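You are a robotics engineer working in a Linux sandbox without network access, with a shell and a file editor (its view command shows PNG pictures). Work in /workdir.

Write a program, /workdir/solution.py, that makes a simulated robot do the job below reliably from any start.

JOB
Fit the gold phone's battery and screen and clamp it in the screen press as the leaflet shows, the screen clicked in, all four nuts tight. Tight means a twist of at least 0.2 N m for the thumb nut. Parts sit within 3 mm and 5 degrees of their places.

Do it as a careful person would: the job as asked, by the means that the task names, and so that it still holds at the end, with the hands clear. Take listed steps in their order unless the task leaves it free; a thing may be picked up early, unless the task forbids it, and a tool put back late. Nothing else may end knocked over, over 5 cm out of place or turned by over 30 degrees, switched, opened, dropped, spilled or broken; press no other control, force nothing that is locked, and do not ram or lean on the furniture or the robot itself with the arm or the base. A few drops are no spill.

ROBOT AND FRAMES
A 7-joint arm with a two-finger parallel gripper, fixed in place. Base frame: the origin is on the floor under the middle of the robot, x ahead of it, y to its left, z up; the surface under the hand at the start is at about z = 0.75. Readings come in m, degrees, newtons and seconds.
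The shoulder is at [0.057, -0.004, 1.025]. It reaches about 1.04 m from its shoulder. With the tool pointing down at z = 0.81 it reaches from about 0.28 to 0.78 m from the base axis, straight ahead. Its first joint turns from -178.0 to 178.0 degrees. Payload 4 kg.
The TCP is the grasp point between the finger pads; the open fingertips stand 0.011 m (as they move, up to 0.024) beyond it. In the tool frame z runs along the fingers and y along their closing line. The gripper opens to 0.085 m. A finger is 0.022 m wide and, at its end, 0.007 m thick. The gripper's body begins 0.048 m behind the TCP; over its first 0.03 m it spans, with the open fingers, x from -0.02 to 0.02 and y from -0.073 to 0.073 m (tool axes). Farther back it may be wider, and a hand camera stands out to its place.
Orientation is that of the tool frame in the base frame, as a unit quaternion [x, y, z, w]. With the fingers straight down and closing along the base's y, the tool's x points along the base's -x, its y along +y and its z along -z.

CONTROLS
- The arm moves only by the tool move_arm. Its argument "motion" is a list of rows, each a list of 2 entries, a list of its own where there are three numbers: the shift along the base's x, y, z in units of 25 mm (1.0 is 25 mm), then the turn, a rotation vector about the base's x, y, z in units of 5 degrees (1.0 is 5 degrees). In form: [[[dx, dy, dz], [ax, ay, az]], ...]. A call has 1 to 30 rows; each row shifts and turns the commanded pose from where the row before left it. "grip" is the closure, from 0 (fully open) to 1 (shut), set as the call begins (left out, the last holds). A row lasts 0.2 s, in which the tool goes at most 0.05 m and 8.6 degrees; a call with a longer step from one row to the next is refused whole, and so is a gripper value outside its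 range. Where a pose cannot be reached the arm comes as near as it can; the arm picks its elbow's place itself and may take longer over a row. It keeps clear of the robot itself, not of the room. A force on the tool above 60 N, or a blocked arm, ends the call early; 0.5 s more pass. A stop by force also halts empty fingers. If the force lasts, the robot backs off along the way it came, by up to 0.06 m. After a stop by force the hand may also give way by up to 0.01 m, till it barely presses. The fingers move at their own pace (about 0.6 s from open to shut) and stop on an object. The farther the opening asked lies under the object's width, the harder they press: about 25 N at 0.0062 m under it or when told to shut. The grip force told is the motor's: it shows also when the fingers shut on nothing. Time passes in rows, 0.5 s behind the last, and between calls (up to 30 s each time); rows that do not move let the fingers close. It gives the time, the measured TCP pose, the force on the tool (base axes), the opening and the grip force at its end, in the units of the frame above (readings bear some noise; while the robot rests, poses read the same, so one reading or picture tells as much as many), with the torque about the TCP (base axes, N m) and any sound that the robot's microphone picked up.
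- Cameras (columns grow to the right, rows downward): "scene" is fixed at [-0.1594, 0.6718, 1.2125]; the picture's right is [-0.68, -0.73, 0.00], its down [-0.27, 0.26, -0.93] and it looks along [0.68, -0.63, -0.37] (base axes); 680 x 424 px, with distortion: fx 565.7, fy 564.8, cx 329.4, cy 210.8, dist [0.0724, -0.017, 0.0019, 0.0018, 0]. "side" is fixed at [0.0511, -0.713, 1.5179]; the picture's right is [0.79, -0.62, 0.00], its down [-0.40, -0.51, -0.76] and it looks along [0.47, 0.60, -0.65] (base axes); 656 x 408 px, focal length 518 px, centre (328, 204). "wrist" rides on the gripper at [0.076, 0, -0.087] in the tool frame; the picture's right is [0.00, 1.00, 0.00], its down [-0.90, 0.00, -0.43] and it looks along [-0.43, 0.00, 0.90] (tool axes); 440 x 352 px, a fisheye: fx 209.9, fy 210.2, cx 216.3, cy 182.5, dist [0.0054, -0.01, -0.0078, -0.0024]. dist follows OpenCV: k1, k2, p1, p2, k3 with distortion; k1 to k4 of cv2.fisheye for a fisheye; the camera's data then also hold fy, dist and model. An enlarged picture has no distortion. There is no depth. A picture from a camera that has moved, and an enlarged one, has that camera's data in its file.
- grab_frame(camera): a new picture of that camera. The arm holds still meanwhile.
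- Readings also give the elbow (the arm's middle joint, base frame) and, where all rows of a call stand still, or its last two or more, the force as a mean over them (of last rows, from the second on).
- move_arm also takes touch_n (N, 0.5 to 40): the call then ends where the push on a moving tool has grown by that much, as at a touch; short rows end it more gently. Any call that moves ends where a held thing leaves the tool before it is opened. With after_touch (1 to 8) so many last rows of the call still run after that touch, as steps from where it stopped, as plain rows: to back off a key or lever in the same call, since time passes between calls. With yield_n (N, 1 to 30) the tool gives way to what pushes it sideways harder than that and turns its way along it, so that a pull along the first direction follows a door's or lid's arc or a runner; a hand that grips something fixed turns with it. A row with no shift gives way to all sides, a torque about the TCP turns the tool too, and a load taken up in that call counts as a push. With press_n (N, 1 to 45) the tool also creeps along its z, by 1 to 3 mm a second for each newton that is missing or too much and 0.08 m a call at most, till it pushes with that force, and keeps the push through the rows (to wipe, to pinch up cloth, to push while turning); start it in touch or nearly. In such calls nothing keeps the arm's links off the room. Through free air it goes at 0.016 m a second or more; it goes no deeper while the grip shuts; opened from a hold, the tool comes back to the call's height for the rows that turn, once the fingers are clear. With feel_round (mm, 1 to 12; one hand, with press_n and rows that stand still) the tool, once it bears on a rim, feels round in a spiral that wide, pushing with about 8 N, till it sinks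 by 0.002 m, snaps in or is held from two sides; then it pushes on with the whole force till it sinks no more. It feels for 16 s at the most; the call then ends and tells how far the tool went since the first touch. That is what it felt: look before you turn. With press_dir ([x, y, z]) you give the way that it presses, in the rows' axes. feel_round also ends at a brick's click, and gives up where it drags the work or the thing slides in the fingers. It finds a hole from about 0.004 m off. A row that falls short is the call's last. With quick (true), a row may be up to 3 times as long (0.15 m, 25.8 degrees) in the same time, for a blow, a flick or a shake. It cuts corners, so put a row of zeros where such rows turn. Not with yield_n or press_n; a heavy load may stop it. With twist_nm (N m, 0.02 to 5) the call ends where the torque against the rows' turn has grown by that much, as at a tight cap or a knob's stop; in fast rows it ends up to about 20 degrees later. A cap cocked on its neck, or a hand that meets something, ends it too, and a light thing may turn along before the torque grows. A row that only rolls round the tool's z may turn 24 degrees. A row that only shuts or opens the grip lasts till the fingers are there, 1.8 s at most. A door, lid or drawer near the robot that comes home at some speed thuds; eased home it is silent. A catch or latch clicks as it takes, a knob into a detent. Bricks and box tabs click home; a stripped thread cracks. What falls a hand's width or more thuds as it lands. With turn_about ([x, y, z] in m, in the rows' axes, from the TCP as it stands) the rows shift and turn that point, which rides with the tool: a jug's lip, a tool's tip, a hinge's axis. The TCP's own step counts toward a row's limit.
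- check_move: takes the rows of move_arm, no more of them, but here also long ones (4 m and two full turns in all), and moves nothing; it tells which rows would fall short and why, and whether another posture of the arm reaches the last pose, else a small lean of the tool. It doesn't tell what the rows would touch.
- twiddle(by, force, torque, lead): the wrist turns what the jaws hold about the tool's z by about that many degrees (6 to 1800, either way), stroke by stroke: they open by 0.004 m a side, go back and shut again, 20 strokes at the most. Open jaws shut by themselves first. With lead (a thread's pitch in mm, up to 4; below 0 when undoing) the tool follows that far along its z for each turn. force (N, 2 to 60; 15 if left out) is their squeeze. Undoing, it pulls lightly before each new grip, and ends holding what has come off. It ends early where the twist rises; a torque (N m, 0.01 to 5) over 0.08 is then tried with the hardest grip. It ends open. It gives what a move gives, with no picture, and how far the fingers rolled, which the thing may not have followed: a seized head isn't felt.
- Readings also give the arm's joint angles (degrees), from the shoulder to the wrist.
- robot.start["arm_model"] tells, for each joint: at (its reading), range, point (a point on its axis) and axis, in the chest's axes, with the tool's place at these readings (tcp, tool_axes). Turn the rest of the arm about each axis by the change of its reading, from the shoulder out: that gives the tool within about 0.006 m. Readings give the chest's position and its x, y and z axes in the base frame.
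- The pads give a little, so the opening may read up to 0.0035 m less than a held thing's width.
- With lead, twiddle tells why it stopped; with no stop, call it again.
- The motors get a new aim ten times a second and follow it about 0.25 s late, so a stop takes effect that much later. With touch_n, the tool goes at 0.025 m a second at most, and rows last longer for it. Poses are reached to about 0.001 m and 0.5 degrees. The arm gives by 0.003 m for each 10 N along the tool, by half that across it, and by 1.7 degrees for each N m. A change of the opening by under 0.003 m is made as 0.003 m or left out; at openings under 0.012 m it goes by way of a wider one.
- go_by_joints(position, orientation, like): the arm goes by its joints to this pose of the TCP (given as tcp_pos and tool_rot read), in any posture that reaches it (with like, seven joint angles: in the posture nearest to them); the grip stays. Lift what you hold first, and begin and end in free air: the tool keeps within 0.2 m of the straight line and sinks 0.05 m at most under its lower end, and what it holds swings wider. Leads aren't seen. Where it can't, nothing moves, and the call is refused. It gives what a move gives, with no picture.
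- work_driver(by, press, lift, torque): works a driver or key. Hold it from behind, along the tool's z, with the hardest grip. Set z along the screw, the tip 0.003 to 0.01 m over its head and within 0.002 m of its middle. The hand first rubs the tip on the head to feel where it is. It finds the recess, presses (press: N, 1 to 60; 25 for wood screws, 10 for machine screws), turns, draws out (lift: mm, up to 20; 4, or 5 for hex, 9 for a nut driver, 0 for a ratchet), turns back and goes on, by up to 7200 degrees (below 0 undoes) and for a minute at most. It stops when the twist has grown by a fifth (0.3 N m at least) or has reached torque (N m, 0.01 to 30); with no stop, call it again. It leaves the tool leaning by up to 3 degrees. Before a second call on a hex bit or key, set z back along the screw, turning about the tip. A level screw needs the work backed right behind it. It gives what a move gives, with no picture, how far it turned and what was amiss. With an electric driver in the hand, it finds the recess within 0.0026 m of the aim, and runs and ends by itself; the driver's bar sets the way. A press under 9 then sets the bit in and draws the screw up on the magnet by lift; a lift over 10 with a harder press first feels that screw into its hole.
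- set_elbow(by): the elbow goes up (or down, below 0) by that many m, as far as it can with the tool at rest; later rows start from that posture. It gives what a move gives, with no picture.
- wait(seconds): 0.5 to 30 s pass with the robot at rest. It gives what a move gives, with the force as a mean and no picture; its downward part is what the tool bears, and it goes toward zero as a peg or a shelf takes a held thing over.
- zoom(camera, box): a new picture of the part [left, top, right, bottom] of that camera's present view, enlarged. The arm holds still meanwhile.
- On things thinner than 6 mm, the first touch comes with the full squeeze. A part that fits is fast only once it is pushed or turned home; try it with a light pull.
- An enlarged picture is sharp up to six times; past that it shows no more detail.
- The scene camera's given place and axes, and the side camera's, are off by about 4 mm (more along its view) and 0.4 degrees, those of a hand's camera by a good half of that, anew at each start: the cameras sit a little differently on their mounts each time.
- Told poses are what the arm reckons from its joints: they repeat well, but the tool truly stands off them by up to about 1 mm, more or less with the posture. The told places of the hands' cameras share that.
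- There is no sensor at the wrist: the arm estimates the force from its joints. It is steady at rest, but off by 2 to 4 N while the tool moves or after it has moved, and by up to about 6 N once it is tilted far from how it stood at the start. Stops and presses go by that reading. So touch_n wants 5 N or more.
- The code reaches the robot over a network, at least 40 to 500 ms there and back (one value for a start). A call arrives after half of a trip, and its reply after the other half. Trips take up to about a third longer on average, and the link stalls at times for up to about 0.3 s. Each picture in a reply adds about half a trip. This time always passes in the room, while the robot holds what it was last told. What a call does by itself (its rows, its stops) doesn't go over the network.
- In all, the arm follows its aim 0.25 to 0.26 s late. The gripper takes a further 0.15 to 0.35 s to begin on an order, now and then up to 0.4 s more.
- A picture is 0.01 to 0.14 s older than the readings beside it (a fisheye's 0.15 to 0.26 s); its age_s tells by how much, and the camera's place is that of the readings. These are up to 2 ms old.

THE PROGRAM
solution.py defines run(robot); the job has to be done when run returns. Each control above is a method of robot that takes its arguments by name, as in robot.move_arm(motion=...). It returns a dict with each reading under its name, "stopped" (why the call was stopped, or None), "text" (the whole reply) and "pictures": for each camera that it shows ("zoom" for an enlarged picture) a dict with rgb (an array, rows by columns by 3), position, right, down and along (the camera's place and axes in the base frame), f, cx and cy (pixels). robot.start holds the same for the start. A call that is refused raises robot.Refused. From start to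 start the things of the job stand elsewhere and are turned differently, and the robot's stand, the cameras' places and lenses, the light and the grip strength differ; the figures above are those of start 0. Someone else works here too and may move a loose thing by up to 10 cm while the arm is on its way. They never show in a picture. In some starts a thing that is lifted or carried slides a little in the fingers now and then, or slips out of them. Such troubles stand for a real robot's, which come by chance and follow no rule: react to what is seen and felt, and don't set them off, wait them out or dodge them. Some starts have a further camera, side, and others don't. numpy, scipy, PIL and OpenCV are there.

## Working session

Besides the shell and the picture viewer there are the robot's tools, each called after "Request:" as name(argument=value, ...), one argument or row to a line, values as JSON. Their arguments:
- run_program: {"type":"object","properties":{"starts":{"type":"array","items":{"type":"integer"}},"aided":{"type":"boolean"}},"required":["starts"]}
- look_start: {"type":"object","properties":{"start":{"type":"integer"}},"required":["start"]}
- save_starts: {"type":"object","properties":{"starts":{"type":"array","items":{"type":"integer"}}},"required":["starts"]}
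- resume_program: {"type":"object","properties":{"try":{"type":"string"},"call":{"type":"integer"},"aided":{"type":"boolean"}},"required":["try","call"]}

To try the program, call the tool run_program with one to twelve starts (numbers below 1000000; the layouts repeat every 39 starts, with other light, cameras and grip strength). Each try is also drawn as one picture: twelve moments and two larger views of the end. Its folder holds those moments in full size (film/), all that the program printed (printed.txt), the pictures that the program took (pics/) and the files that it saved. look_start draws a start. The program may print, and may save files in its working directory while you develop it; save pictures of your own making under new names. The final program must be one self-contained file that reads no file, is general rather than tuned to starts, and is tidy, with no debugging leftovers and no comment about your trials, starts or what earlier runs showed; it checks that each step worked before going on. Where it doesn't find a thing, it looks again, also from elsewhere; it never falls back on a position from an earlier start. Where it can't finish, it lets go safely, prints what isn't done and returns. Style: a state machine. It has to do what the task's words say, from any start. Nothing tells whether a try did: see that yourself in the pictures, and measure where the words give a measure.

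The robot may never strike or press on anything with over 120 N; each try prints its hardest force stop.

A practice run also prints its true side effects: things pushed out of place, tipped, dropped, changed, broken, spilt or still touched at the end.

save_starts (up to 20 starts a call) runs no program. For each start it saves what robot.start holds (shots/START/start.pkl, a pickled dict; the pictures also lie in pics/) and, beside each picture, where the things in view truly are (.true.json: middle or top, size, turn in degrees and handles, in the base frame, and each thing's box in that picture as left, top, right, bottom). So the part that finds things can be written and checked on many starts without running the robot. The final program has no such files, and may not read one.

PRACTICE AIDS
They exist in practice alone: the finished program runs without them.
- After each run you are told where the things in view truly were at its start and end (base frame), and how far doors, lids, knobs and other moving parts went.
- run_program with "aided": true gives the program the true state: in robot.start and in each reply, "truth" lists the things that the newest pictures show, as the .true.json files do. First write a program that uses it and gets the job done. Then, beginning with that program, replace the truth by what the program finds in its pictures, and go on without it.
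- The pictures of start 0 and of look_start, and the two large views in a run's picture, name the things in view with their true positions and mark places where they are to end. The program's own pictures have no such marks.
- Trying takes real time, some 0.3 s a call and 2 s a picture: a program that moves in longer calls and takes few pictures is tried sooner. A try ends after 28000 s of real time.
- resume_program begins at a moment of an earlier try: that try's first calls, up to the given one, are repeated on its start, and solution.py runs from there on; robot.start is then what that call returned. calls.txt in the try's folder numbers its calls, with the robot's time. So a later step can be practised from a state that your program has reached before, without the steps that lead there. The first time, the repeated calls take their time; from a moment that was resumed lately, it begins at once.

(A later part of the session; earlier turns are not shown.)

```bash
cd /workdir && cat src/p5_plan.py
```

```text
# ---------------------------------------------------------------- planning

TRAVEL_FLOOR = MAT_Z + 36.0
FREE_SPACE = 25.0
STANDOFF = 42.0


class Thing:
    """A part, loose on the bench or fitted. Its pose is rough till it has been measured."""

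    def __init__(self, kind, pose):
        self.kind, self.shape, self.pose = kind, kind.shape, pose
        self.measured = False

    @property
    def middle(self):
        return apply(self.pose, self.shape.middle)

    @property
    def corners(self):
        return apply(self.pose, self.shape.corners)

    @property
    def solids(self):
        return [planes @ inverse(self.pose) for planes in self.shape.solids]

    def distance_to(self, other):
        return clearance(self.pose, box_of(self.shape), apply(other.pose, other.shape.surface))

    def same_among(self, things, within):
        return [other for other in things if other.kind is self.kind and norm((other.middle - self.middle)[:2]) < within]


class Bench:
    """Where the press and the parts are believed to be."""

    def __init__(self, press):
        self.press = press
        self.fixed = apply(press, fixed_points())
        self.loose, self.fitted = [], []

    def others(self, thing):
        return [other for other in self.loose + self.fitted if other is not thing]

    def obstacles(self, without=None):
        return np.vstack([self.fixed, *(apply(t.pose, t.shape.surface) for t in self.others(without))])

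    def blockers(self, thing):
        """The solids that may stand between a camera and a thing."""
        studs = [prism(circle(3.2, x, y, 8), 0, STUD_HEIGHT) for x, y in STUDS]
        foot = thing.corners[:, 2].min()
        near = [other for other in self.others(thing)
                if norm(other.middle - thing.middle) < 150 and other.corners[:, 2].max() > foot + 8]
        return ([planes @ inverse(self.press) for planes in (LEAFLET, *studs)]
                + [planes for other in near for planes in other.solids])

    def add_riser(self, thing):
        """Notes the block on which a flat part is laid out."""
        length, width = thing.shape.size[:2] / 2 - 9
        self.fixed = np.vstack([self.fixed, apply(placed(thing.pose, np.r_[thing.pose[:2, 3], RISER_Z]),
                                                  grid(span(length, 4), span(width, 4)).reshape(-1, 3))])

    def floors(self, points):
        """The height of the bench top or the mat under each point."""
        x, y, _ = apply(inverse(self.press), points).T[..., None]
        on_mat = (x > MATS[:, 0]) & (x < MATS[:, 1]) & (y > MATS[:, 2]) & (y < MATS[:, 3])
        return np.where(on_mat.any(-1), MAT_Z, TABLE_Z)

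    def resting(self, thing, pose):
        """A pose of a thing moved up or down onto the bench, and onto whatever else may lie under it."""
        corners, points = apply(pose, thing.shape.corners), self.obstacles(thing)
        away = cKDTree(apply(pose, thing.shape.surface * 0.7)[:, :2]).query(points[:, :2], distance_upper_bound=3)[0]
        floor = self.floors(corners).max()
        top = points[away < 3, 2].max(initial=floor)
        return [raised(pose, z - corners[:, 2].min()) for z in np.linspace(top, floor, int((top - floor) / 12 + 1.6))]


def box_of(shape):
    return np.c_[shape.corners.min(0), shape.corners.max(0)].reshape(1, 6)


def lowest(pose, boxes):
    """The height of the lowest corner of some boxes."""
    return float((boxes.reshape(-1, 3, 2) * pose[2, :3, None]).min(2).sum(1).min() + pose[2, 3])


def points_near(points, centre, radius):
    return points[np.linalg.norm(points - centre, axis=1) < radius]


def clearance(pose, boxes, points):
    """The distance from some boxes to the nearest of some points, up to FREE_SPACE."""
    local = apply(inverse(pose), points)
    low, high = boxes[:, 0::2], boxes[:, 1::2]
    near = local[((local > low.min(0) - FREE_SPACE) & (local < high.max(0) + FREE_SPACE)).all(1), None]
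    outside = np.maximum(np.maximum(low - near, near - high), 0)
    return float(np.linalg.norm(outside, axis=-1).min(initial=FREE_SPACE))


def backed(tool, distance=STANDOFF):
    return tool @ shift(z=-distance)


def plan_route(bench, start, goal, gap, held=None, in_tool=None):
    """Corner poses of a way on which the hand, and what it holds, keeps off everything."""
    points, hand = bench.obstacles(held), hand_boxes(gap)

    def room(tool):
        bodies = [(tool, hand)] + ([(tool @ in_tool, box_of(held.shape))] if held else [])
        return min(min(clearance(pose, boxes, points), lowest(pose, boxes) - TRAVEL_FLOOR + FREE_SPACE)
                   for pose, boxes in bodies)

    def ways():
        yield [goal]
        for detour, rise in itertools.product((0, 80, 160, 260), (0, 25, 50, 80, 120)):
            level = max(start[2, 3], goal[2, 3]) + rise
            first, last = (raised(pose, level - pose[2, 3]) for pose in (start, goal))
            aside = shift(*bench.press[:3, 1] * detour)
            if detour:
                yield [aside @ first, aside @ last, goal]
            yield [first, *([aside @ first, aside @ last] if detour else []), last, goal]

    ends = [(pose, room(pose) - 1.5) for pose in (start, goal)]

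    def passable(tool):
        away = [norm(tool[:2, 3] - pose[:2, 3]) + norm(turn_vector(tool @ inverse(pose))) for pose, _ in ends]
        needed = min(12.0, *(there + distance / 5 for (_, there), distance in zip(ends, away)))
        return room(tool) >= needed and norm(wrist_of(tool)) < UPPER_ARM + FOREARM - 2

    for way in ways():
        if all(passable(tool) for a, b in zip([start] + way, way) for tool in poses_between(a, b, 12, 8)):
            return way
    raise Trouble("there is no free way for the hand")


def camera_at(eye, heading, lean=(0, 0, 0)):
    """The tool pose that brings the hand camera to a point."""
    return tool_pose(eye, heading, lean) @ shift(*-CAMERA_IN_TOOL[:3, 3])


def plan_views(bench, thing, roll_now, offset=0.0):
    """Two tool poses from which the hand camera sees a thing closely, from well apart."""
    target, outward = thing.middle, azimuth(thing.middle)
    points, blockers = bench.obstacles(), bench.blockers(thing)
    outline = apply(thing.pose, ring(slab(*thing.shape.size[:2] + 6), thing.shape.height))
    outline = np.vstack([outline, (outline + np.roll(outline, 1, 0)) / 2, target + UP * thing.shape.height / 2])
    options = []
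    for around, far, roll, lean in itertools.product(range(0, 360, 30), (0, 35, 70), span(120, 30), (0, 15, 30, -15)):
        sight = (turn(z=outward + around + offset) @ turn(y=23))[:3, 2]
        tool = camera_at(target + sight * (140 + 0.6 * thing.shape.radius + far), outward + roll,
                         lean_toward(outward, lean))
        off_axis = angle_between((tool @ CAMERA_IN_TOOL)[:3, 2], -sight)
        if off_axis < 42 - thing.shape.radius / 10 and reachable(tool):
            cost = far + abs(lean) + abs(roll - roll_now) / 8 + off_axis * thing.shape.radius / 40
            options.append((cost, sight, tool))
    chosen = []
    for _ in range(2):
        best = (np.inf, None, None)
        for cost, sight, tool in sorted(options, key=lambda option: option[0]):
            if cost >= best[0]:
                break
            if all(angle_between(sight, other) > 35 for _, other, _ in chosen):
                cost += 300 * hidden(outline, apply(tool, CAMERA_IN_TOOL[:3, 3]),
                                     blockers + hand_solids(tool, OPEN), 0.0).mean()
                if cost < best[0] and clearance(tool, hand_boxes(OPEN), points) > 14:
                    best = (cost, sight, tool)
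        if best[1] is None:
            raise Trouble("a part cannot be seen closely")
        chosen.append(best)
    return [tool for _, _, tool in chosen]


def plan_overlook(point, height):
    """A tool pose from which the hand camera looks down on a point, or from as near as the arm reaches."""
    outward = azimuth(point)
    for back, lean in itertools.product(range(0, 400, 30), (25, 15, 5, -5, 35)):
        tool = camera_at(point + UP * height - turn(z=outward)[:3, 0] * back, outward, lean_toward(outward, lean))
        if reachable(tool):
            return tool
    raise Trouble("the bench cannot be overlooked")


# The part's pose, the tool's pose on it, how it is pinched, the opening on the way there, and whether
# the part can be fitted as held, without being put down and taken anew.
Grasp = namedtuple("Grasp", "pose tool pinch opening final")
STEEPEST = 56.0
LIFT = 40.0


def slant_of(tool):
    return angle_between(tool[:3, 2], -UP)


def finger_room(tool, gap, points):
    """The hand's distance from the points that stand higher than its fingertips."""
    boxes = hand_boxes(gap)
    return clearance(tool, boxes, points[points[:, 2] > lowest(tool, boxes) - 0.5])


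def plan_grasp(bench, thing, target, roll_now):
    """The best way to take a thing that is to go to a target, or None.

    A thing that lies awkwardly is taken with the hand leaning. A bar may also be taken
    with the jaws askew, as it swings into line when they shut."""
    kind, points = thing.kind, bench.obstacles(thing)
    here = points_near(points, thing.middle, 380)
    options = []
    for pinch, spin, lean, twist, skew in itertools.product(kind.pinches, kind.spins, span(138, 6),
                                                            span(52, 13), span(12, 6)):
        final = target is not None and pinch.cost < 10 and twist == skew == 0 and abs(lean) <= kind.lean
        if kind is BAR or twist == skew == 0:
            cost = pinch.cost + abs(lean) + 2 * abs(twist) + 5 * abs(skew) + (0 if final else 50)
            options.append((cost, pinch, spin, lean, twist, skew, final))
    best = (np.inf, None)
    for cost, pinch, spin, lean, twist, skew, final in sorted(options, key=lambda option: option[0]):
        if cost >= best[0]:
            break
        pose = thing.pose @ turn(z=spin)
        tool = (pose @ tool_pose(pinch.point, pinch.heading + twist) @ turn(x=skew) @ turn(y=lean)
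                @ shift(z=pinch.depth - tip_length(pinch.width)))
        if slant_of(tool) > STEEPEST:
            continue
        shut = hand_boxes(pinch.width)
        tips = apply(tool, ring(slab(30, pinch.width + 30), tip_length(pinch.width)))
        floor = max(bench.floors(tips).max(), thing.corners[:, 2].min() + min(0, pinch.point[2] - pinch.depth - 1))
        rise = max(0.0, floor + 0.8 - lowest(tool, shut[:4]))
        tool = raised(tool, rise)
        if (rise > pinch.depth + 2.5 or lowest(tool, shut[4:]) < floor + 10
                or not all(reachable(pose) for pose in (tool, backed(tool), raised(tool, LIFT)))):
            continue
        cost += slant_of(tool) / 4 + abs(wrist_roll(tool) - roll_now) / 15 + 2 * rise
        if final:
            seat, there = target @ inverse(pose) @ tool, points[points[:, 2] > target[2, 3] + 8]
            room = finger_room(seat, pinch.width + 6, there) if reachable(seat) and reachable(raised(seat, 50)) else 0
            final = room > 2
            cost += abs(wrist_roll(seat)) / 15 + 3 * max(0, 8 - room) if final else 50
        across = (pinch.width + 22 * abs(np.sin(np.radians(twist)))) / np.cos(np.radians(twist)) + abs(skew) / 4
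        for slack, penalty in ((14, 0), (7, 20)):
            opening = min(across + slack, OPEN)
            room = min(finger_room(tool, pinch.width, here) + 1.5,
                       *(finger_room(backed(tool, back), opening, here) for back in (0, 20, STANDOFF)))
            total = cost + penalty + 4 * max(0, 6 - room) ** 2
            if room > 0.5 and total < best[0]:
                in_line = turned_about(pose, apply(pose, pinch.point), pose[:3, 2] * twist)
                best = (total, Grasp(in_line, tool, pinch, opening, final))
    return best[1]


def plan_parking(bench, thing, in_tool, opening, now):
    """A tool pose that sets a held thing down with room round it, upright if the hand can lean that far."""
    rests = [rest for rest in thing.kind.rests if slant_of(rest @ inverse(in_tool)) <= STEEPEST + 4]
    rest = rests[0] if rests else placed(now @ in_tool, np.zeros(3))
    points, box, hand = bench.obstacles(thing), box_of(thing.shape), hand_boxes(opening)
    spots = apply(bench.press, grid(span(340, 10), np.arange(-110, 200, 10), -PRESS_HEIGHT)).reshape(-1, 3)
    free = cKDTree(points[:, :2]).query(spots[:, :2])[0] - thing.shape.size[1] / 2
    costs = (np.linalg.norm(spots - now[:3, 3], axis=1) + np.linalg.norm(spots - bench.press[:3, 3], axis=1)) / 12
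    costs += np.maximum(np.abs(np.linalg.norm((spots - SHOULDER)[:, :2], axis=1) - 480) - 130, 0)
    best = (np.inf, None)
    for index in np.argsort(costs):
        if free[index] < 6 or costs[index] + 8 * max(0, FREE_SPACE - free[index]) >= best[0]:
            continue
        for yaw in range(0, 360, 30):
            pose = level_pose(*spots[index], bearing(bench.press[:3, 0]) + yaw) @ rest @ shift(*-thing.shape.middle)
            rim = apply(pose, thing.shape.corners + 10 * unit(thing.shape.corners - thing.shape.middle))
            floors = bench.floors(rim)
            pose = raised(pose, floors.max() - apply(pose, thing.shape.corners)[:, 2].min())
            tool = pose @ inverse(in_tool)
            if (np.ptp(floors) or apply(inverse(bench.press), rim)[:, 1].max() > BENCH[3] - 20
                    or not all(reachable(way) for way in (tool, backed(tool), raised(tool, LIFT)))):
                continue
            room = min(clearance(raised(pose, 6), box, points), clearance(tool, hand, points) + 10)
            cost = costs[index] + 8 * (FREE_SPACE - room) + abs(wrist_roll(tool) - wrist_roll(now)) / 10
            if rest is not thing.kind.rests[0]:
                cost += abs(abs(wrist_roll(tool)) - 90)
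            if room > 12 and cost < best[0]:
                best = (cost, tool)
    if best[1] is None:
        raise Trouble("there is no room to put a part down")
    return best[1]


# ---------------------------------------------------------------- knowing the parts

SURE, LIKELY = 0.7, 0.5  # shares of a shape's edges that agree with the pictures


def spot_things(bench, pictures, kind):
    """Where things of a kind seem to lie, as (score, thing). A match on another loose part counts for less."""
    shape = kind.shape
    blockers = [planes @ inverse(bench.press) for planes in (LEAFLET, prism(LABEL, -1, 1))]
    blockers += [planes for thing in bench.fitted if thing.kind is kind for planes in thing.solids]
    foot = RISER_Z if kind in FLAT else TABLE_Z
    plane = raised(bench.press, foot + min(shape.height, 14) - bench.press[2, 3])
    yaws = (0,) if kind in (STOP, NUT) else range(0, 360, 6) if len(shape.patches) > 2 else range(-90, 90, 6)
    spotted = []
    for score, pose in Map(pictures, plane, BENCH + (-60, 60, -20, 60), blockers).spot(shape, yaws, 0.04, 16):
        thing = Thing(kind, raised(pose, foot - pose[2, 3]))
        x, y, _ = apply(inverse(bench.press), thing.middle)
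        if not (BENCH[0] < x < BENCH[1] and BENCH[2] < y < BENCH[3]):
            continue
        if kind is not STOP:
            nearest = sorted(pictures, key=lambda picture: norm(picture.eye - thing.middle))[:2]
            fits = [fit_edges(shape, thing.pose, [picture], (9, 9, 4, 1, 1, 9), (8, 5, 3, 1.5)) for picture in nearest]
            score = score ** 0.5 * max(fit.support * min(1, 1.4 * fit.in_view) for fit in fits)
        core = cKDTree(apply(pose, shape.surface * 0.85)[:, :2])
        taken = any(core.query(apply(other.pose, other.shape.surface * 0.7)[:, :2])[0].min() < 2 for other in bench.loose)
        spotted.append((score * (0.5 if taken else 1), thing))
    return spotted


def find_pose(bench, thing, pictures):
    """Fits a thing to close pictures: first upright where it is believed to be, then lying in any way."""
    kind, shape, blockers = thing.kind, thing.shape, bench.blockers(thing)
    level = level_pose(*thing.middle, bearing(thing.pose[:3, 0]))

    def attempt(rests, guesses):
        for rest, yaw in itertools.product(rests, kind.yaws):
            guesses += bench.resting(thing, level @ turn(z=yaw) @ rest @ shift(*-shape.middle))
        fit = best_fit(shape, guesses, pictures, (10, 10, 6, 8, 8, 20), blockers)
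        if apply(fit.pose, shape.corners)[:, 2].min() < TABLE_Z - 2.5:
            fit.support -= 0.25
        return fit

    fits = [attempt(kind.rests[:1], [thing.pose])]
    if fits[0].support < SURE:
        slopes = [turn(x, y) for x in span(30, 15) for y in span(24, 12)] if shape.size[0] > 50 else []
        fits.append(attempt(kind.rests[1:] + slopes, []))
    return max(fits, key=lambda fit: fit.support)


def levelled(bench, thing, pose):
    """Takes the noise out of the pose of a thing that lies flat. A thin slab's roll is hard to see."""
    pitch, roll = np.abs(np.degrees(pose[2, :2]))
    if pose[2, 2] < 0 or pitch > 2.5 or roll > (6 if thing.kind in FLAT else 3):
        return pose
    x, y, z = apply(pose, thing.shape.middle) - thing.shape.middle
    level = min((TABLE_Z, MAT_Z, RISER_Z, bench.press[2, 3]), key=lambda height: abs(height + 0.5 - z))
    return level_pose(x, y, level if abs(level + 0.5 - z) < 1.6 else z - 0.3, bearing(pose[:3, 0]))


def find_in_hand(thing, in_tool, picture):
    """The pose of a held thing in the tool, which may have slid between the pads. None if it is not seen."""
    shape, expected = thing.shape, picture.tool @ in_tool
    closing = np.abs(in_tool[1, :3])
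    guesses = [picture.tool @ shift(z=slide) @ in_tool for slide in (0, 5)]
    fit = best_fit(shape, guesses, [picture], np.r_[4 - 3.9 * closing, 0.2 + 4 * closing], anchor=expected)
    change = inverse(expected) @ fit.pose
    if change[2, 3] > -1.5 and tilt_of(change) < 1.5:
        fit = fit_edges(shape, expected, [picture], (*(4 - 3.9 * closing[:2]), 0.02, 0.02, 0.02, 0.2))
    return inverse(picture.tool) @ fit.pose if fit.support > LIKELY else None
```

```bash
cd /workdir && cat src/p6_job.py
```

```text
# ---------------------------------------------------------------- the job

TIGHT = 0.3  # N m, with a margin over the 0.2 that is asked
PITCH = 1.0
BAR_TOP = 41.0
MOST_ATTEMPTS = 16  # grasps and troubles in one step

# What to do, with what, and where on the press. The battery and the screen are placed on the phone's body.
Step = namedtuple("Step", "action kind place")
STEPS = (
    *(Step("fit", STOP, level_pose(*peg, 0, bearing(-sign) - 45) @ shift(8, 8)) for peg, sign in zip(PEGS, SIGNS)),
    Step("fit", PAD, shift()),
    Step("fit", BODY, shift(z=5)),
    Step("fit", BATTERY, shift(-8, 6.3, 2)),
    Step("fit", SCREEN, shift(z=8)),
    Step("click in", SCREEN, shift(z=7.2)),
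    Step("fit", CUSHION, shift(z=14.2)),
    Step("fit", PLATE, shift(z=20)),
    *(Step("fit", BAR, level_pose(x, 0, 29, 90)) for x in STUDS[:2, 0]),
    *(Step(action, NUT, shift(*stud, z)) for stud in STUDS for action, z in (("fit", 45.5), ("run down", 44.8))),
    Step("tighten", NUT, shift()),
)


class Job:
    """A state machine. Each state is a method that returns the next one; a Trouble leads to recovery."""

    def __init__(self, robot):
        self.arm = Arm(robot)
        self.steps = list(STEPS)
        self.bench = self.press = None
        self.thing = self.grasp = self.in_tool = None
        self.unloaded = self.arm.force
        self.attempts = self.surveys = self.insertions = 0
        self.phantoms = []

    def run(self):
        state = self.find_press
        while state:
            try:
                state = state() if self.attempts < MOST_ATTEMPTS else self.give_up()
            except Trouble as trouble:
                print(f"Trouble: {trouble}")
                self.attempts += 1
                state = self.recover

    # Helpers

    def fitted(self, kind):
        return [thing for thing in self.bench.fitted if thing.kind is kind]

    @property
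    def target(self):
        """Where the present step's part belongs. A nut is turned so that the wrist has room to screw it on."""
        _, kind, place = self.steps[0]
        pose = (self.fitted(BODY)[0].pose if kind in (BATTERY, SCREEN) else self.bench.press) @ place
        return level_pose(*pose[:3, 3], azimuth(pose[:3, 3]) + 115) if kind is NUT else pose

    def go(self, goal):
        held = self.thing if self.in_tool is not None else None
        self.arm.move(*plan_route(self.bench, self.arm.aim, goal, self.arm.gap, held, self.in_tool))

    def withdraw(self):
        """Backs the open fingers off a part and rises over the studs."""
        clear = backed(self.arm.aim, 25)
        self.arm.move(clear, raised(clear, max(self.bench.press[2, 3] + STUD_HEIGHT + 42 - clear[2, 3], 10)), step=20)

    def measure(self, thing):
        """Finds a thing's pose from two close views."""
        self.arm.grip(OPEN)
        self.arm.raise_elbow()
        pictures = []
        for view in plan_views(self.bench, thing, wrist_roll(self.arm.aim), 11 * self.attempts):
            self.go(view)
            pictures.append(self.arm.zoom(thing.corners, 12 if thing.measured else 20))
        fit = find_pose(self.bench, thing, pictures)
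        if fit.support < LIKELY or fit.in_view < 0.3:
            thing.measured = False
            self.phantoms.append(thing)
            raise Trouble(f"the {thing.kind.name} is not seen where it was expected")
        thing.pose, thing.measured = levelled(self.bench, thing, fit.pose), True
        if thing.kind in FLAT and thing.pose[2, 3] == RISER_Z:
            self.bench.add_riser(thing)

    def in_place(self, thing):
        offs = [inverse(self.target) @ thing.pose @ turn(z=spin) for spin in thing.kind.spins]
        turned = 0 if thing.kind is NUT else min(abs(bearing(off[:3, 0])) for off in offs)
        return norm(offs[0][:2, 3]) < 2.2 and abs(offs[0][2, 3]) < 2.3 and tilt_of(offs[0]) < 4.5 and turned < 4.5

    def check_hold(self):
        if not self.arm.holds:
            raise Trouble(f"the {self.thing.kind.name} is not in the fingers")

    def step_done(self):
        self.steps.pop(0)
        self.attempts, self.thing = 0, None
        return self.choose

    # States that find things

    def find_press(self):
        """Finds the press roughly, by its label between the two mats, and takes the bench top as grey."""
        arm, aside = self.arm, (0, -30, 30, -60, 60)[self.attempts % 5]
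        arm.grip(OPEN)
        arm.unwind(turned_about(tool_pose((450, 0, 1060), 0, lean_toward(0, 22)), SHOULDER, UP * aside))
        wide = arm.look()
        area = Map([wide], level_pose(0, 0, TABLE_Z + PRESS_HEIGHT, aside), (200, 1000, -600, 600), step=3.0)
        fits = []
        for score, pose in area.spot(PRESS, range(0, 360, 6), 0.05, 4):
            picture = arm.zoom(apply(pose, PRESS.corners), 20)
            guesses = [turned_about(pose, apply(pose, (88, 0, 0)), UP * yaw) for yaw in span(8, 4)]
            fit = best_fit(PRESS, guesses, [picture], (10, 10, 0.05, 0.02, 0.02, 10))
            fits.append((fit.support + score, fit.pose))
        if not fits:
            raise Trouble("the press is not in sight")
        self.press = max(fits, key=lambda fit: fit[0])[1]
        self.press = level_pose(*self.press[:2, 3], TABLE_Z + PRESS_HEIGHT, bearing(self.press[:3, 0]))
        bench_top = wide.colours(apply(self.press, grid(span(90, 3), span(45, 3) + 120, -PRESS_HEIGHT)))
        arm.gain = arm.gain * 128 / np.median(bench_top, axis=(0, 1))
        return self.calibrate

    def calibrate(self):
        """Measures the press exactly, and with it how the hand camera sits on its mount."""
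        arm, centre = self.arm, self.press[:3, 3]
        outward, pictures = azimuth(centre), []
        for roll, direction, lean, offset in ((100, 0, 0, 40), (90, 0, 25, 0), (0, 90, 25, 0),
                                              (-90, 90, 25, 0), (-100, 0, 0, 40), (-90, -90, 25, 80)):
            arm.move(camera_at(centre + UP * 230, outward + roll, lean_toward(outward + direction, lean)) @ shift(offset))
            pictures.append(arm.zoom(apply(self.press, SCREWS), 18))
        mount, press, agreeing = calibrate(pictures, self.press)
        if agreeing < 12:
            arm.gain = np.ones(3, np.float32)
            raise Trouble("the press's screws were not found")
        arm.mount, self.bench = mount, Bench(press)
        return self.survey

    def survey(self):
        """Looks over the whole bench, each time from other places, for the parts that are still needed."""
        bench, pictures = self.bench, []
        self.arm.grip(OPEN)
        aside = turn(z=137 * self.surveys)[:3, 0] * min(self.surveys, 1) * 35
        for x, y in ((0, -10), (-270, -80), (-270, 200), (0, 200), (270, 200), (270, -80)):
            self.go(plan_overlook(apply(bench.press, aside + (x, y, 0)), 270))
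            pictures.append(self.arm.look())
        known, bench.loose = bench.loose, []
        for kind in KINDS:
            needed = sum(step.action == "fit" and step.kind is kind for step in self.steps)
            spotted = spot_things(bench, pictures, kind) if needed else []
            spotted.sort(key=lambda spot: -spot[0] * 0.7 ** len(spot[1].same_among(self.phantoms, 25)))
            for _, thing in spotted[:needed]:
                thing.pose = bench.resting(thing, thing.pose)[0]
                bench.loose.append(next((old for old in thing.same_among(known, 9) if old.measured), thing))
        self.surveys += 1
        return self.choose

    def choose(self):
        """Takes up the leaflet's next step."""
        if not self.steps:
            return self.finish
        action, kind, _ = self.steps[0]
        if action != "fit":
            return {"click in": self.click_in, "run down": self.run_down, "tighten": self.tighten}[action]
        things = [thing for thing in self.bench.loose if thing.kind is kind]
        if not things:
            raise Trouble(f"no {kind.name} is in sight")
        things.sort(key=lambda thing: norm(thing.middle - self.target[:3, 3]))
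        self.thing = things[self.attempts // 3 % len(things)]
        return self.locate

    def locate(self):
        """Measures the chosen part, after any corner stop close by whose turn is not known yet."""
        thing = self.thing
        for other in self.bench.loose:
            if other is not thing and other.kind is STOP and not other.measured and thing.distance_to(other) < 20:
                self.measure(other)
        return self.inspect

    def inspect(self):
        """Sees how the part lies. Once it lies in its place, the step is done."""
        thing = self.thing
        self.measure(thing)
        if not self.in_place(thing):
            return self.plan
        thing.pose = level_pose(*thing.pose[:2, 3], self.target[2, 3], bearing(thing.pose[:3, 0]))
        self.bench.loose.remove(thing)
        self.bench.fitted.append(thing)
        return self.step_done()

    # States that move a part

    def plan(self):
        """Chooses the grasp. If a neighbour leaves no room for the fingers, that is moved aside first."""
        self.attempts += 1
        thing, roll = self.thing, wrist_roll(self.arm.aim)
        self.grasp = plan_grasp(self.bench, thing, self.target, roll)
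        for other in self.bench.loose:
            if self.grasp is None and other is not thing and thing.distance_to(other) < 15:
                self.thing = other
                self.measure(other)
                self.grasp = plan_grasp(self.bench, other, None, roll)
        if self.grasp is None:
            raise Trouble(f"the {thing.kind.name} cannot be grasped where it lies")
        return self.pick

    def pick(self):
        arm, thing, grasp = self.arm, self.thing, self.grasp
        arm.grip(grasp.opening)
        self.go(backed(grasp.tool))
        fit = fit_edges(thing.shape, thing.pose, [arm.zoom(thing.corners)], (2, 2, 0.3, 0.5, 0.5, 3),
                        blockers=self.bench.blockers(thing))
        if fit.support < 0.4 or norm(fit.pose[:3, 3] - thing.pose[:3, 3]) > 3:
            raise Trouble(f"the {thing.kind.name} no longer lies where it was measured")
        if arm.feel(grasp.tool, 8, 5):
            if norm(arm.tool[:3, 3] - grasp.tool[:3, 3]) > 3.5:
                raise Trouble(f"the fingers met something on their way to the {thing.kind.name}")
            arm.move(raised(arm.aim, 1 + tip_length(grasp.pinch.width) - tip_length(grasp.opening)))
        arm.settle()
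        miss = inverse(arm.tool) @ grasp.tool
        arm.grip(grasp.pinch.width - thing.kind.squeeze)
        self.check_hold()
        self.in_tool = shift(miss[0, 3], 0, miss[2, 3]) @ inverse(grasp.tool) @ grasp.pose
        self.insertions = 0
        arm.move(raised(arm.aim, LIFT), step=15)
        self.check_hold()
        return self.carry if grasp.final and abs(arm.gap - grasp.pinch.width) < 4 else self.park

    def park(self):
        """Puts the held part down where it can be taken well."""
        arm, thing = self.arm, self.thing
        seen = find_in_hand(thing, self.in_tool, arm.zoom(apply(arm.tool @ self.in_tool, thing.shape.corners)))
        self.in_tool = self.in_tool if seen is None else seen
        opening = self.grasp.pinch.width + 12
        tool = plan_parking(self.bench, thing, self.in_tool, opening, arm.aim)
        self.go(raised(tool, LIFT))
        arm.feel(raised(tool, 10), 7, 5) or arm.feel(raised(tool, -12), 6, 1.5)
        self.check_hold()
        thing.pose, thing.measured, self.in_tool = tool @ self.in_tool, False, None
        arm.grip(opening)
        self.withdraw()
        return self.inspect if thing.kind is self.steps[0].kind else self.choose

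    def carry(self):
        """Brings the part over its place and sees how it sits in the fingers."""
        arm, thing = self.arm, self.thing
        height = self.bench.press[2, 3] + (30 if thing.kind is STOP else STUD_HEIGHT + 14) - self.target[2, 3]
        self.go(raised(self.target @ inverse(self.in_tool), height))
        self.check_hold()
        seen = find_in_hand(thing, self.in_tool, arm.zoom(apply(arm.tool @ self.in_tool, thing.shape.corners)))
        if seen is None or slant_of(self.target @ inverse(seen)) > thing.kind.lean + 12:
            raise Trouble(f"the {thing.kind.name} sits badly in the fingers")
        self.in_tool = seen
        return self.insert

    def insert(self):
        """Lowers the part till it bears, feeling for the peg or the stud if it stays high."""
        arm, kind = self.arm, self.thing.kind
        seat = self.target @ inverse(self.in_tool)
        arm.align(raised(seat, self.bench.press[2, 3] + kind.entry + 5 - self.target[2, 3]))
        self.unloaded = arm.force
        arm.feel(raised(seat, -6), 6, 1.5)
        if kind in (STOP, BAR, NUT) and arm.tool[2, 3] - seat[2, 3] > (1.2 if kind is NUT else 2.5):
            arm.press(18, feel_round=3, press_dir=[0, 0, -1])
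            arm.load(2, self.unloaded)
        if not arm.holds:
            return self.release
        if arm.tool[2, 3] - seat[2, 3] > (6 if kind is BATTERY else 4):
            return self.try_again
        return self.start_thread if kind is NUT else self.release

    def try_again(self):
        self.insertions += 1
        self.arm.move(raised(self.arm.aim, 25), step=10)
        if self.insertions > 2:
            raise Trouble(f"the {self.thing.kind.name} does not go into its place")
        return self.carry

    def start_thread(self):
        """Gives a nut its first turn, and tries with a light pull whether the thread has caught."""
        arm = self.arm
        arm.load(5, self.unloaded)
        arm.screw((arm.tool @ self.in_tool)[:3, 3], 240, PITCH)
        arm.load(0, self.unloaded)
        if not arm.feel(raised(arm.aim, 8), 6, 0.7):
            return self.try_again
        arm.load(0, self.unloaded)
        return self.release

    def release(self):
        self.thing.pose, self.thing.measured, self.in_tool = self.target, True, None
        self.arm.grip(self.grasp.pinch.width + 6)
        self.withdraw()
        return self.inspect

    # States that work on fitted parts

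    def click_in(self):
        """Presses the middle of the screen, harder and harder, till it is heard to snap home."""
        arm = self.arm
        touch = tool_pose(apply(self.target, (0, 0, SCREEN.shape.height + 1 + tip_length(24))),
                          bearing(-self.bench.press[:3, 1]))
        arm.grip(24)
        self.go(raised(touch, 45))
        arm.move(raised(touch, 5), step=15)
        arm.settle()
        self.unloaded = arm.force
        arm.feel(raised(touch, -8), 6, 1.0)
        for force in range(8, 30, 4):
            if "snap" not in arm.heard:
                arm.load(force, self.unloaded)
        arm.load(1, self.unloaded)
        self.withdraw()
        if "snap" not in arm.heard:
            raise Trouble("the screen did not click in")
        return self.step_done()

    def turn_nut(self, nut, degrees):
        """Turns a nut on its stud. Tells whether it has become tight."""
        arm = self.arm
        tool = tool_pose(nut.pose[:3, 3] + UP * (5 + tip_length(26)), azimuth(nut.middle) + 70)
        arm.grip(38)
        arm.raise_elbow()
        self.go(raised(tool, 35))
        arm.align(raised(tool, 18), 0.4)
        if arm.feel(tool, 8, 4):
            raise Trouble("the fingers met something on their way to a nut")
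        stopped = arm.call("twiddle", by=degrees, lead=PITCH, torque=TIGHT, force=20) or ""
        arm.take_aim_from_tool()
        nut.pose = raised(nut.pose, max(arm.tool[2, 3] - tool[2, 3], self.bench.press[2, 3] + BAR_TOP - nut.pose[2, 3]))
        self.withdraw()
        if "nothing" in stopped:
            raise Trouble("a nut is not on its stud")
        return "torque asked for" in stopped

    def run_down(self):
        """Spins the newest nut down to just short of the bar."""
        nut = self.fitted(NUT)[-1]
        nut.pose = self.target
        self.turn_nut(nut, 1080)
        return self.step_done()

    def tighten(self):
        """Tightens the nuts crosswise, a little at a time, till all four hold in two rounds running."""
        nuts = [self.fitted(NUT)[index] for index in (0, 3, 1, 2)]
        tight_in_a_row = 0
        for nut in nuts * 8:
            tight_in_a_row = tight_in_a_row + 1 if self.turn_nut(nut, 280) else 0
            if tight_in_a_row == 7:
                return self.step_done()
        raise Trouble("the nuts do not become tight")

    # States that end the job or save it

    def recover(self):
        """Gets the hand free and empty, and looks at the bench anew."""
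        arm = self.arm
        arm.settle()
        arm.take_aim_from_tool()
        if self.bench is None:
            return self.find_press
        if self.in_tool is not None and arm.holds:
            arm.move(raised(arm.aim, 10))
            return self.park
        if self.thing:
            self.thing.measured = False
        self.thing = self.in_tool = None
        arm.grip(arm.gap + 6)
        self.withdraw()
        return self.survey

    def finish(self):
        self.arm.move(tool_pose(SHOULDER + (380, 0, 0), 0))
        print("The phone is assembled and clamped, and all four nuts are tight.")

    def give_up(self):
        """Sets down what is held, clears the bench and tells what is left."""
        arm = self.arm
        try:
            arm.take_aim_from_tool()
            if arm.holds:
                arm.feel(raised(arm.aim, TABLE_Z + 20 - arm.aim[2, 3]), 6, 3)
                arm.grip(arm.gap + 8)
            arm.move(raised(backed(arm.aim, 25), 20), raised(backed(arm.aim, 25), 100), step=20)
        except Trouble as trouble:
            print(f"Trouble: {trouble}")
        print("Not done: " + ", ".join(f"{step.action} {step.kind.name}" for step in self.steps))


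def run(robot):
    Job(robot).run()
```

```bash
cd /workdir && cat dev/hooks.py dev/spy.py dev/mk.sh dev/x_common.py dev/x1.py dev/lg.sh dev/ev.sh dev/ed.py; cat dev/util.py dev/all.py dev/v8.py
```

```text
_Job = Job
def _kind_of(shape): return ([k for k, v in globals().items() if isinstance(v, Kind) and v.shape is shape and k.isupper()] or ['PRESS'])[0]
def _keep(tag, pics, **k):
    J = CUR[0]
    with open('fits.pkl', 'ab') as o:
        b = J.bench
        pickle.dump(dict(tag=tag, n=J.arm.robot.n, pics=[(p.meta, p.gap) for p in pics], mount=J.arm.mount, gain=J.arm.gain, press=b and b.press, truth=J.arm.robot.truth,
                         loose=b and [(_kind_of(t.shape), t.pose) for t in b.loose], fitted=b and [(_kind_of(t.shape), t.pose) for t in b.fitted], **k), o)
CUR = [None]
def _P(): return CUR[0].bench.press
_fp = find_pose
def find_pose(bench, thing, pictures):
    t = time.process_time(); f = _fp(bench, thing, pictures)
    _keep('pose', pictures, kind=_kind_of(thing.shape), prior=thing.pose, pose=f.pose, support=f.support, in_view=f.in_view, state=CUR[0].now)
    say('  POSE', thing.kind.name, 'prior', pp(thing.pose, _P()), '->', pp(f.pose, _P()), '%.2f %.2f %.1fs' % (f.support, f.in_view, time.process_time() - t)); return f
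_fh = find_in_hand
def find_in_hand(thing, in_tool, picture, *a):
    r = _fh(thing, in_tool, picture, *a)
    _keep('hand', [picture], kind=_kind_of(thing.shape), in_tool=in_tool, seen=r, state=CUR[0].now)
    say('  HAND', thing.kind.name, None if r is None else pp(r, in_tool)); return r
_st = spot_things
def spot_things(bench, pictures, kind):
    r = _st(bench, pictures, kind)
    if kind is NUT: _keep('survey', pictures)
    say('  SPOT', kind.name, ' '.join('%.2f@%.0f,%.0f' % (s, *apply(inverse(_P()), t.middle)[:2]) for s, t in r[:6])); return r
_pg = plan_grasp
def plan_grasp(bench, thing, target, roll):
    r = _pg(bench, thing, target, roll); g = r if r is None or isinstance(r, Grasp) else r[1]
    say('  GRASP', g and (pp(g.tool @ turn(x=180), g.pose), g.pinch, g.opening, g.final)); return r
_cal = calibrate
def calibrate(pictures, press):
    r = _cal(pictures, press); _keep('cal', pictures, guess=press, result=r); say('  CAL', pp(r[0]), pp(r[1]), 'guess', pp(press, r[1]), r[2]); CUR[0].arm.robot.frame = r[1]; return r
def _dump(J, name):
    b = J.bench
    if b is None: return
    T = lambda t: (_kind_of(t.shape), t.pose, t.measured, t is J.thing)
    with open('states.pkl', 'ab') as o:
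        pickle.dump(dict(n=J.arm.robot.n, state=name, mount=J.arm.mount, gain=J.arm.gain, press=b.press, risers=b.fixed[len(fixed_points()):].astype('f4'), loose=[T(t) for t in b.loose], fitted=[T(t) for t in b.fitted],
                         left=len(J.steps), grasp=J.grasp and (*J.grasp[:2], tuple(J.grasp[2]), *J.grasp[3:]), in_tool=J.in_tool, surveys=J.surveys, unloaded=J.unloaded), o)
def _load(J, S):
    J.arm.mount, J.arm.gain = S['mount'], S['gain']; b = J.bench = Bench(S['press']); J.arm.robot.frame = b.press
    b.fixed = np.vstack([b.fixed, S['risers']])
    for lst, key in ((b.loose, 'loose'), (b.fitted, 'fitted')):
        for k, pose, m, cur in S[key]:
            t = Thing(globals()[k], pose); t.measured = m; lst.append(t)
            if cur: J.thing = t
    J.steps = list(STEPS[len(STEPS) - S['left']:]); J.in_tool = S['in_tool']; J.surveys = S['surveys']; J.unloaded = S['unloaded']
    if S['grasp']: g = S['grasp']; J.grasp = Grasp(*g[:2], Pinch(*g[2]), *g[3:])
def _wrap(name):
    f = getattr(Job, name)
    def g(self):
        self.now = name; _dump(self, name)
        say('==', name, self.steps and f'{self.steps[0].action} {self.steps[0].kind.name} [{len(STEPS) - len(self.steps)}]', f'after #{self.arm.robot.n}')
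        if name == 'insert': say('  SEAT', pp(self.target @ inverse(self.in_tool) @ turn(x=180), _P()))
        try:
            r = BEFORE(self, name)
            return r() if r else f(self)
        except Trouble as e:
            say('!! TROUBLE in', name, e); raise
    setattr(Job, name, g)
STATES = 'find_press calibrate survey locate plan pick park carry insert try_again start_thread release inspect click_in run_down tighten recover finish give_up rake'.split()
for _n in STATES:
    if hasattr(Job, _n): _wrap(_n)
def BEFORE(J, name): return None
def run(robot):
    spy = Spy(robot); J = CUR[0] = Job(spy); spy.bias = J.arm.bias
    if STATE:
        S = pickle.loads(bytes.fromhex(STATE)); _load(J, S); first = getattr(J, S['state']); real = J.find_press
        J.find_press = first
    try: J.run()
    except SystemExit: pass
    except Exception:
        say(traceback.format_exc()); print(traceback.format_exc()[-600:])
    say('END cpu', time.process_time())

# ---- dev only
import pickle, time, sys, traceback
np.set_printoptions(precision=2, suppress=True, linewidth=200)
LOG = []
def say(*a):
    with open('log.txt', 'a') as f: print(*a, file=f)
def pp(pose, frame=None):
    if frame is not None: pose = inverse(frame) @ pose
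    e = Rotation.from_matrix(pose[:3, :3]).as_euler('xyz', degrees=True)
    return '(%.1f %.1f %.1f|%.1f %.1f %.1f)' % (*pose[:3, 3], *e)
class Spy:
    def __init__(s, robot): s.r = robot; s.start = robot.start; s.Refused = robot.Refused; s.n = 0; s.frame = None; s.bias = 0
    def __getattr__(s, name):
        def f(**k):
            s.n += 1
            try: r = getattr(s.r, name)(**k)
            except s.Refused as e:
                say(f'#{s.n} {name} REFUSED {e}'); raise
            for p in r.get('pictures', {}).values(): p['n'] = s.n
            s.truth = r.get('truth')
            with open('replies.pkl', 'ab') as o:
                pickle.dump((name, k, {**r, 'pictures': {c: {a: b for a, b in p.items() if a != 'rgb'} for c, p in r.get('pictures', {}).items()}}), o)
            a = {x: (len(y) if x == 'motion' else np.round(y, 2).tolist() if not isinstance(y, str) else y) for x, y in k.items() if x not in ('position', 'orientation', 'like')}
            t = f'#{s.n} {name} ' + ' '.join(f'{x}={y}' for x, y in a.items())
            if 'tcp_pos' in r:
                tool = shift(*np.array(r['tcp_pos']) * 1000 - s.bias); tool[:3, :3] = Rotation.from_quat(r['tool_rot']).as_matrix()
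                extra = [x for x in r['text'].split('\n') if not x.startswith(('clock', 'tcp_pos', 'tool_rot', 'wrist_', 'finger_gap', 'gripper_force', 'joint', 'elbow', 'chest', 'mean force', 'stopped in'))]
                t += f" t{r['clock']} {pp(tool @ turn(x=180), s.frame)} F{r['wrist_force']} Tz{r['wrist_torque'][2]} g{r['finger_gap']*1000:.1f}/{r['gripper_force']} q3={r['joint angles'][2]:.0f} q7={r['joint angles'][6]:.0f} {'STOP:' + str(r['stopped']).split('; the comm')[0].replace('the force on the tool changed by as much as was asked', 'TOUCH') if r['stopped'] else ''} {extra or ''}"
            say(t)
            return r
        return f
_pi = Picture.__init__
def _pinit(self, data, *a, **k):
    _pi(self, data, *a, **k); self.n = data.get('n'); self.meta = {x: y for x, y in data.items() if x != 'rgb'}
Picture.__init__ = _pinit
def shape_name(sh): return [k for k, v in globals().items() if v is sh and k.isupper()][0]
def keep(tag, shape, fit, pics, arm, blockers=(), **k):
    with open('fits.pkl', 'ab') as o:
        pickle.dump(dict(tag=tag, shape=shape_name(shape), pose=fit.pose, support=fit.support, in_view=fit.in_view, pics=[(p.meta, p.gap) for p in pics], mount=arm.mount, gain=arm.gain, blockers=list(blockers), press=arm.robot.frame, **k), o)
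#!/bin/bash
# usage: mk.sh [extra script] [run call] : dev build (logging hooks); with run+call: loads the job state saved at that call
cd /workdir; (cat src/p[1-6]*.py dev/spy.py; if [ -n "$2" ]; then python - <<X
import pickle
o=open('runs/$2/states.pkl','rb')
while True:
    S=pickle.load(o)
    if S['n']==$3: break
print("STATE='%s'"%pickle.dumps(S).hex())
X
else echo "STATE=''"; fi; cat dev/hooks.py $1) > solution.py; python -m py_compile solution.py
X0 = {0: 0.4568, 1: 0.4222, 2: 0.3875, 3: 0.5399, 4: 0.4883, 5: 0.3922, 6: 0.4537, 7: 0.4237, 8: 0.4148, 9: 0.3771, 10: 0.4495, 11: 0.4649, 12: 0.3688, 13: 0.3008, 14: 0.3358, 15: 0.3736, 16: 0.3517, 17: 0.4204, 18: 0.4402, 19: 0.4522}
def which(J):
    x = J.arm.robot.start['tcp_pos'][0]; k = min(X0, key=lambda k: abs(X0[k] - x)); return k if abs(X0[k] - x) < 4e-4 else None
MOST_ATTEMPTS = 9
CAP = 2300
_print = print
def print(*a, **k):
    if 'file' in k or not str(a[0]).startswith('Trouble'): _print(*[x if 'file' in k else str(x)[:70] for x in a], **k)
DROPPED = set()
RNG = np.random.default_rng(5)
def drop(J, tilt=0):
    arm = J.arm; k = J.thing.kind
    goal = raised(J.target @ inverse(J.in_tool), J.bench.press[2, 3] + (30 if k is STOP else 62) - J.target[2, 3])
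    if tilt:
        arm.move(raised(arm.aim, 25) @ turn(y=-tilt)); arm.grip(arm.gap + 10)
    else:
        rows = arm.rows_through(plan_route(J.bench, arm.aim, goal, arm.gap, J.thing, J.in_tool), 45)
        n = max(0, int(len(rows) * RNG.uniform(0.25, 0.8)) - 2)
        if n: arm.call('move_arm', motion=rows[:n][:30])
        arm.call('move_arm', motion=rows[n:n + 4], grip=float(1 - (arm.gap + 8) / OPEN))
    raise Trouble('synthetic drop')
def BEFORE(J, name):
    if J.arm.reading['clock'] > CAP and name in ('locate', 'survey'): raise SystemExit
    return TRIAL(J, name, which(J))
def TRIAL(J, name, w):
    if name == 'calibrate':
        if w in (2, 7): J.steps = [s._replace(place=raised(s.place, -29)) if s.kind is BAR else s for s in STEPS if s.kind in (BAR, NUT) and s.action != 'tighten']
        if w == 4: J.steps = [s for s in STEPS if s.kind in FLAT]
        if w == 1: J.steps = list(STEPS[:4])
    if name == 'carry' and w in (1, 4, 7) and len(J.steps) not in DROPPED:
        DROPPED.add(len(J.steps)); drop(J, 50 if w == 1 and len(J.steps) < 3 else 0)
#!/bin/bash
# usage: lg.sh run [pattern] : brief log
grep -E "${2:-POSE|HAND|TROUBLE|CAL|SEAT|TOUCH|STOP:}" runs/$1/log.txt | sed -E 's/move_arm motion=//; s/ Tz[-0-9.]+//; s/ q3=.*q7=[-0-9]+//; s/corner //; s/silicone //; s/phone //;s/-0\.0\b/0/g; s/\.0\b//g' | cut -c1-${3:-170}
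#!/bin/bash
# usage: ev.sh run start-pattern lines [extra pattern] : events only
dev/lg.sh $1 "POSE|HAND|TROUBLE|GRASP|== (park|try_again)|feel_round|$2${4:+|$4}" 400 | awk "/$2/{f=1} f" | sed -E 's/thumb //; s/clamp //; s/ prior \([^)]*\) ->//; s/ after.*//; s/ lead=1 torque=0.3 force=20 t[0-9.]+//; s/ press_n.*-1\] t[0-9.]+/ FR/; s/ t[0-9.]+ \(/ (/; s/stopped in row [0-9]+//; s/ [0-9.]+s$//; s/Pinch.point=//; s/, heading.*cost=[0-9.]+.//; s/np.float64//; s/, /,/g' | cut -c1-115 | head -$3
def sub(f,*pairs):
    p='/workdir/src/'+[x for x in __import__('os').listdir('/workdir/src') if x.startswith(f)][0]; s=open(p).read()
    for a,b in zip(pairs[::2],pairs[1::2]):
        if isinstance(a,tuple):
            i=s.index(a[0]); j=s.index(a[1],i) if a[1] else len(s); s=s[:i]+b+s[j:]
        else:
            assert s.count(a)==1,(s.count(a),a); s=s.replace(a,b)
    open(p,'w').write(s)
import pickle,json,glob,sys,time
np.set_printoptions(precision=2,suppress=True,linewidth=200)
def truth(s):
    T={}
    for f in glob.glob(f'shots/{s}/pics/*.true.json'):
        for t in json.load(open(f))['things']: T[(t['name'],tuple(t['centre']))]=t
    T=list(T.values()); g={t['name']:np.array(t['centre'])*1000 for t in T}
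    yaw=bearing(g['slim battery']-g['silicone pad'])
    return T,level_pose(*g['silicone pad'][:2],764,yaw)@level_pose(80,-210,0,90)
def tool_of(read):
    tool=shift(*np.array(read['tcp_pos'])*1000); tool[:3,:3]=Rotation.from_quat(read['tool_rot']).as_matrix(); return tool
def sheet(ims,cols,out='pics/a.png',size=None):
    ims=[np.clip(i,0,255).astype('u1') for i in ims]
    if size: ims=[cv2.resize(i,(size,int(size*i.shape[0]/i.shape[1])),interpolation=cv2.INTER_AREA) for i in ims]
    H=max(i.shape[0] for i in ims); W=max(i.shape[1] for i in ims)
    ims=[np.pad(i,((0,H-i.shape[0]),(0,W-i.shape[1]),(0,0))) for i in ims]; ims+=[ims[0]*0]*(-len(ims)%cols)
    cv2.imwrite(out,np.vstack([np.hstack(ims[i:i+cols]) for i in range(0,len(ims),cols)])[...,::-1])
def overlay(shape,fit,p,text='',blockers=()):
    im=np.clip(255*(np.clip(p.rgb,0,255)/255)**.8,0,255).astype('u1').copy()
    idx,_=visible_edges(shape,fit.pose,p,[*blockers,*hand_solids(p.tool,p.gap)])
    for u in p.project(apply(fit.pose,shape.edges[idx,0])): cv2.circle(im,(int(round(u[0])),int(round(u[1]))),1,(0,255,255),-1)
    cv2.putText(im,f'{text} {fit.support:.2f} {fit.in_view:.2f}',(4,18),0,.6,(255,255,0),2); return im
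def records(f):
    out=[]
    try:
        with open(f,'rb') as o:
            while True: out.append(pickle.load(o))
    except (EOFError,FileNotFoundError,pickle.UnpicklingError): return out
_idx={}
def pic_of(run,meta,gap,mount,gain):
    if run not in _idx: _idx[run]=[(json.load(open(f)),f[:-4]+'png') for f in sorted(glob.glob(f'runs/{run}/pics/*.json'),key=lambda f:int(f.split('/')[-1].split('_')[0])) if 'true' not in f]
    if 'png' in meta: rgb=cv2.imdecode(meta['png'],1)
    else: rgb=cv2.imread([f for j,f in _idx[run] if np.allclose(j['position'],meta['position'],atol=1e-5) and abs(j['cx']-meta['cx'])<.01 and j.get('age_s')==meta.get('age_s')][0])[...,::-1]
    p=Picture({**meta,'rgb':rgb},mount,gap=gap); p.tool=p.told@inverse(CAMERA_IN_TOOL); p.rgb=p.rgb*np.float32(gain); p.n=meta.get('n'); return p
def fits(run):
    R=records(f'runs/{run}/fits.pkl')
    for r in R: r['run']=run; r['sh']=globals().get(r['shape'])
    return R
def pics(r): return [pic_of(r['run'],m,g,r['mount'],r['gain']) for m,g in r['pics']]
def fits(run):
    R=records(f'runs/{run}/fits.pkl')
    for r in R: r['run']=run; r['K']=globals().get(r.get('kind'))
    return R
def bench_at(r):
    b=Bench(r['press']); b.loose=[Thing(globals()[k],p) for k,p in r['loose']]; b.fitted=[Thing(globals()[k],p) for k,p in r['fitted']]
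    th=None
    if 'prior' in r: th=[t for t in b.loose+b.fitted if t.kind is r['K'] and np.allclose(t.pose,r['prior'])][0]
    return b,th
def pp(pose, frame=None):
    if frame is not None: pose = inverse(frame) @ pose
    e = Rotation.from_matrix(pose[:3, :3]).as_euler('xyz', degrees=True)
    return ('(%.1f %.1f %.1f|%.1f %.1f %.1f)' % (*pose[:3, 3], *e)).replace('-0.0','0').replace('.0','')
def runs(pat): return sorted([f.split('/')[1] for f in glob.glob(f'runs/{pat}/log.txt')],key=lambda s:(s[:3],int(s.split('start')[1])))
import glob as _g
for _f in sorted(_g.glob('/workdir/src/p*.py'))+['/workdir/dev/util.py']: exec(compile(open(_f).read(),_f,'exec'))
# overlays: v8.py cols size run:n ...
exec(open('dev/all.py').read())
ims=[]
for a in sys.argv[3:]:
    run,n=a.split(':'); run=run.replace('s','_start'); r=min([r for r in fits(run) if r['tag'] in('pose','hand')],key=lambda r:abs(r['n']-int(n))); b,th=bench_at(r)
    for p in pics(r):
        pose=r['pose'] if r['tag']=='pose' else p.tool@(r['seen'] if r['seen'] is not None else r['in_tool'])
        ims.append(overlay(r['K'].shape,Fit(pose,r.get('support',0),r.get('in_view',0)),p,str(r['n']),b.blockers(th) if th else []))
sheet(ims,int(sys.argv[1]),size=int(sys.argv[2]))
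```

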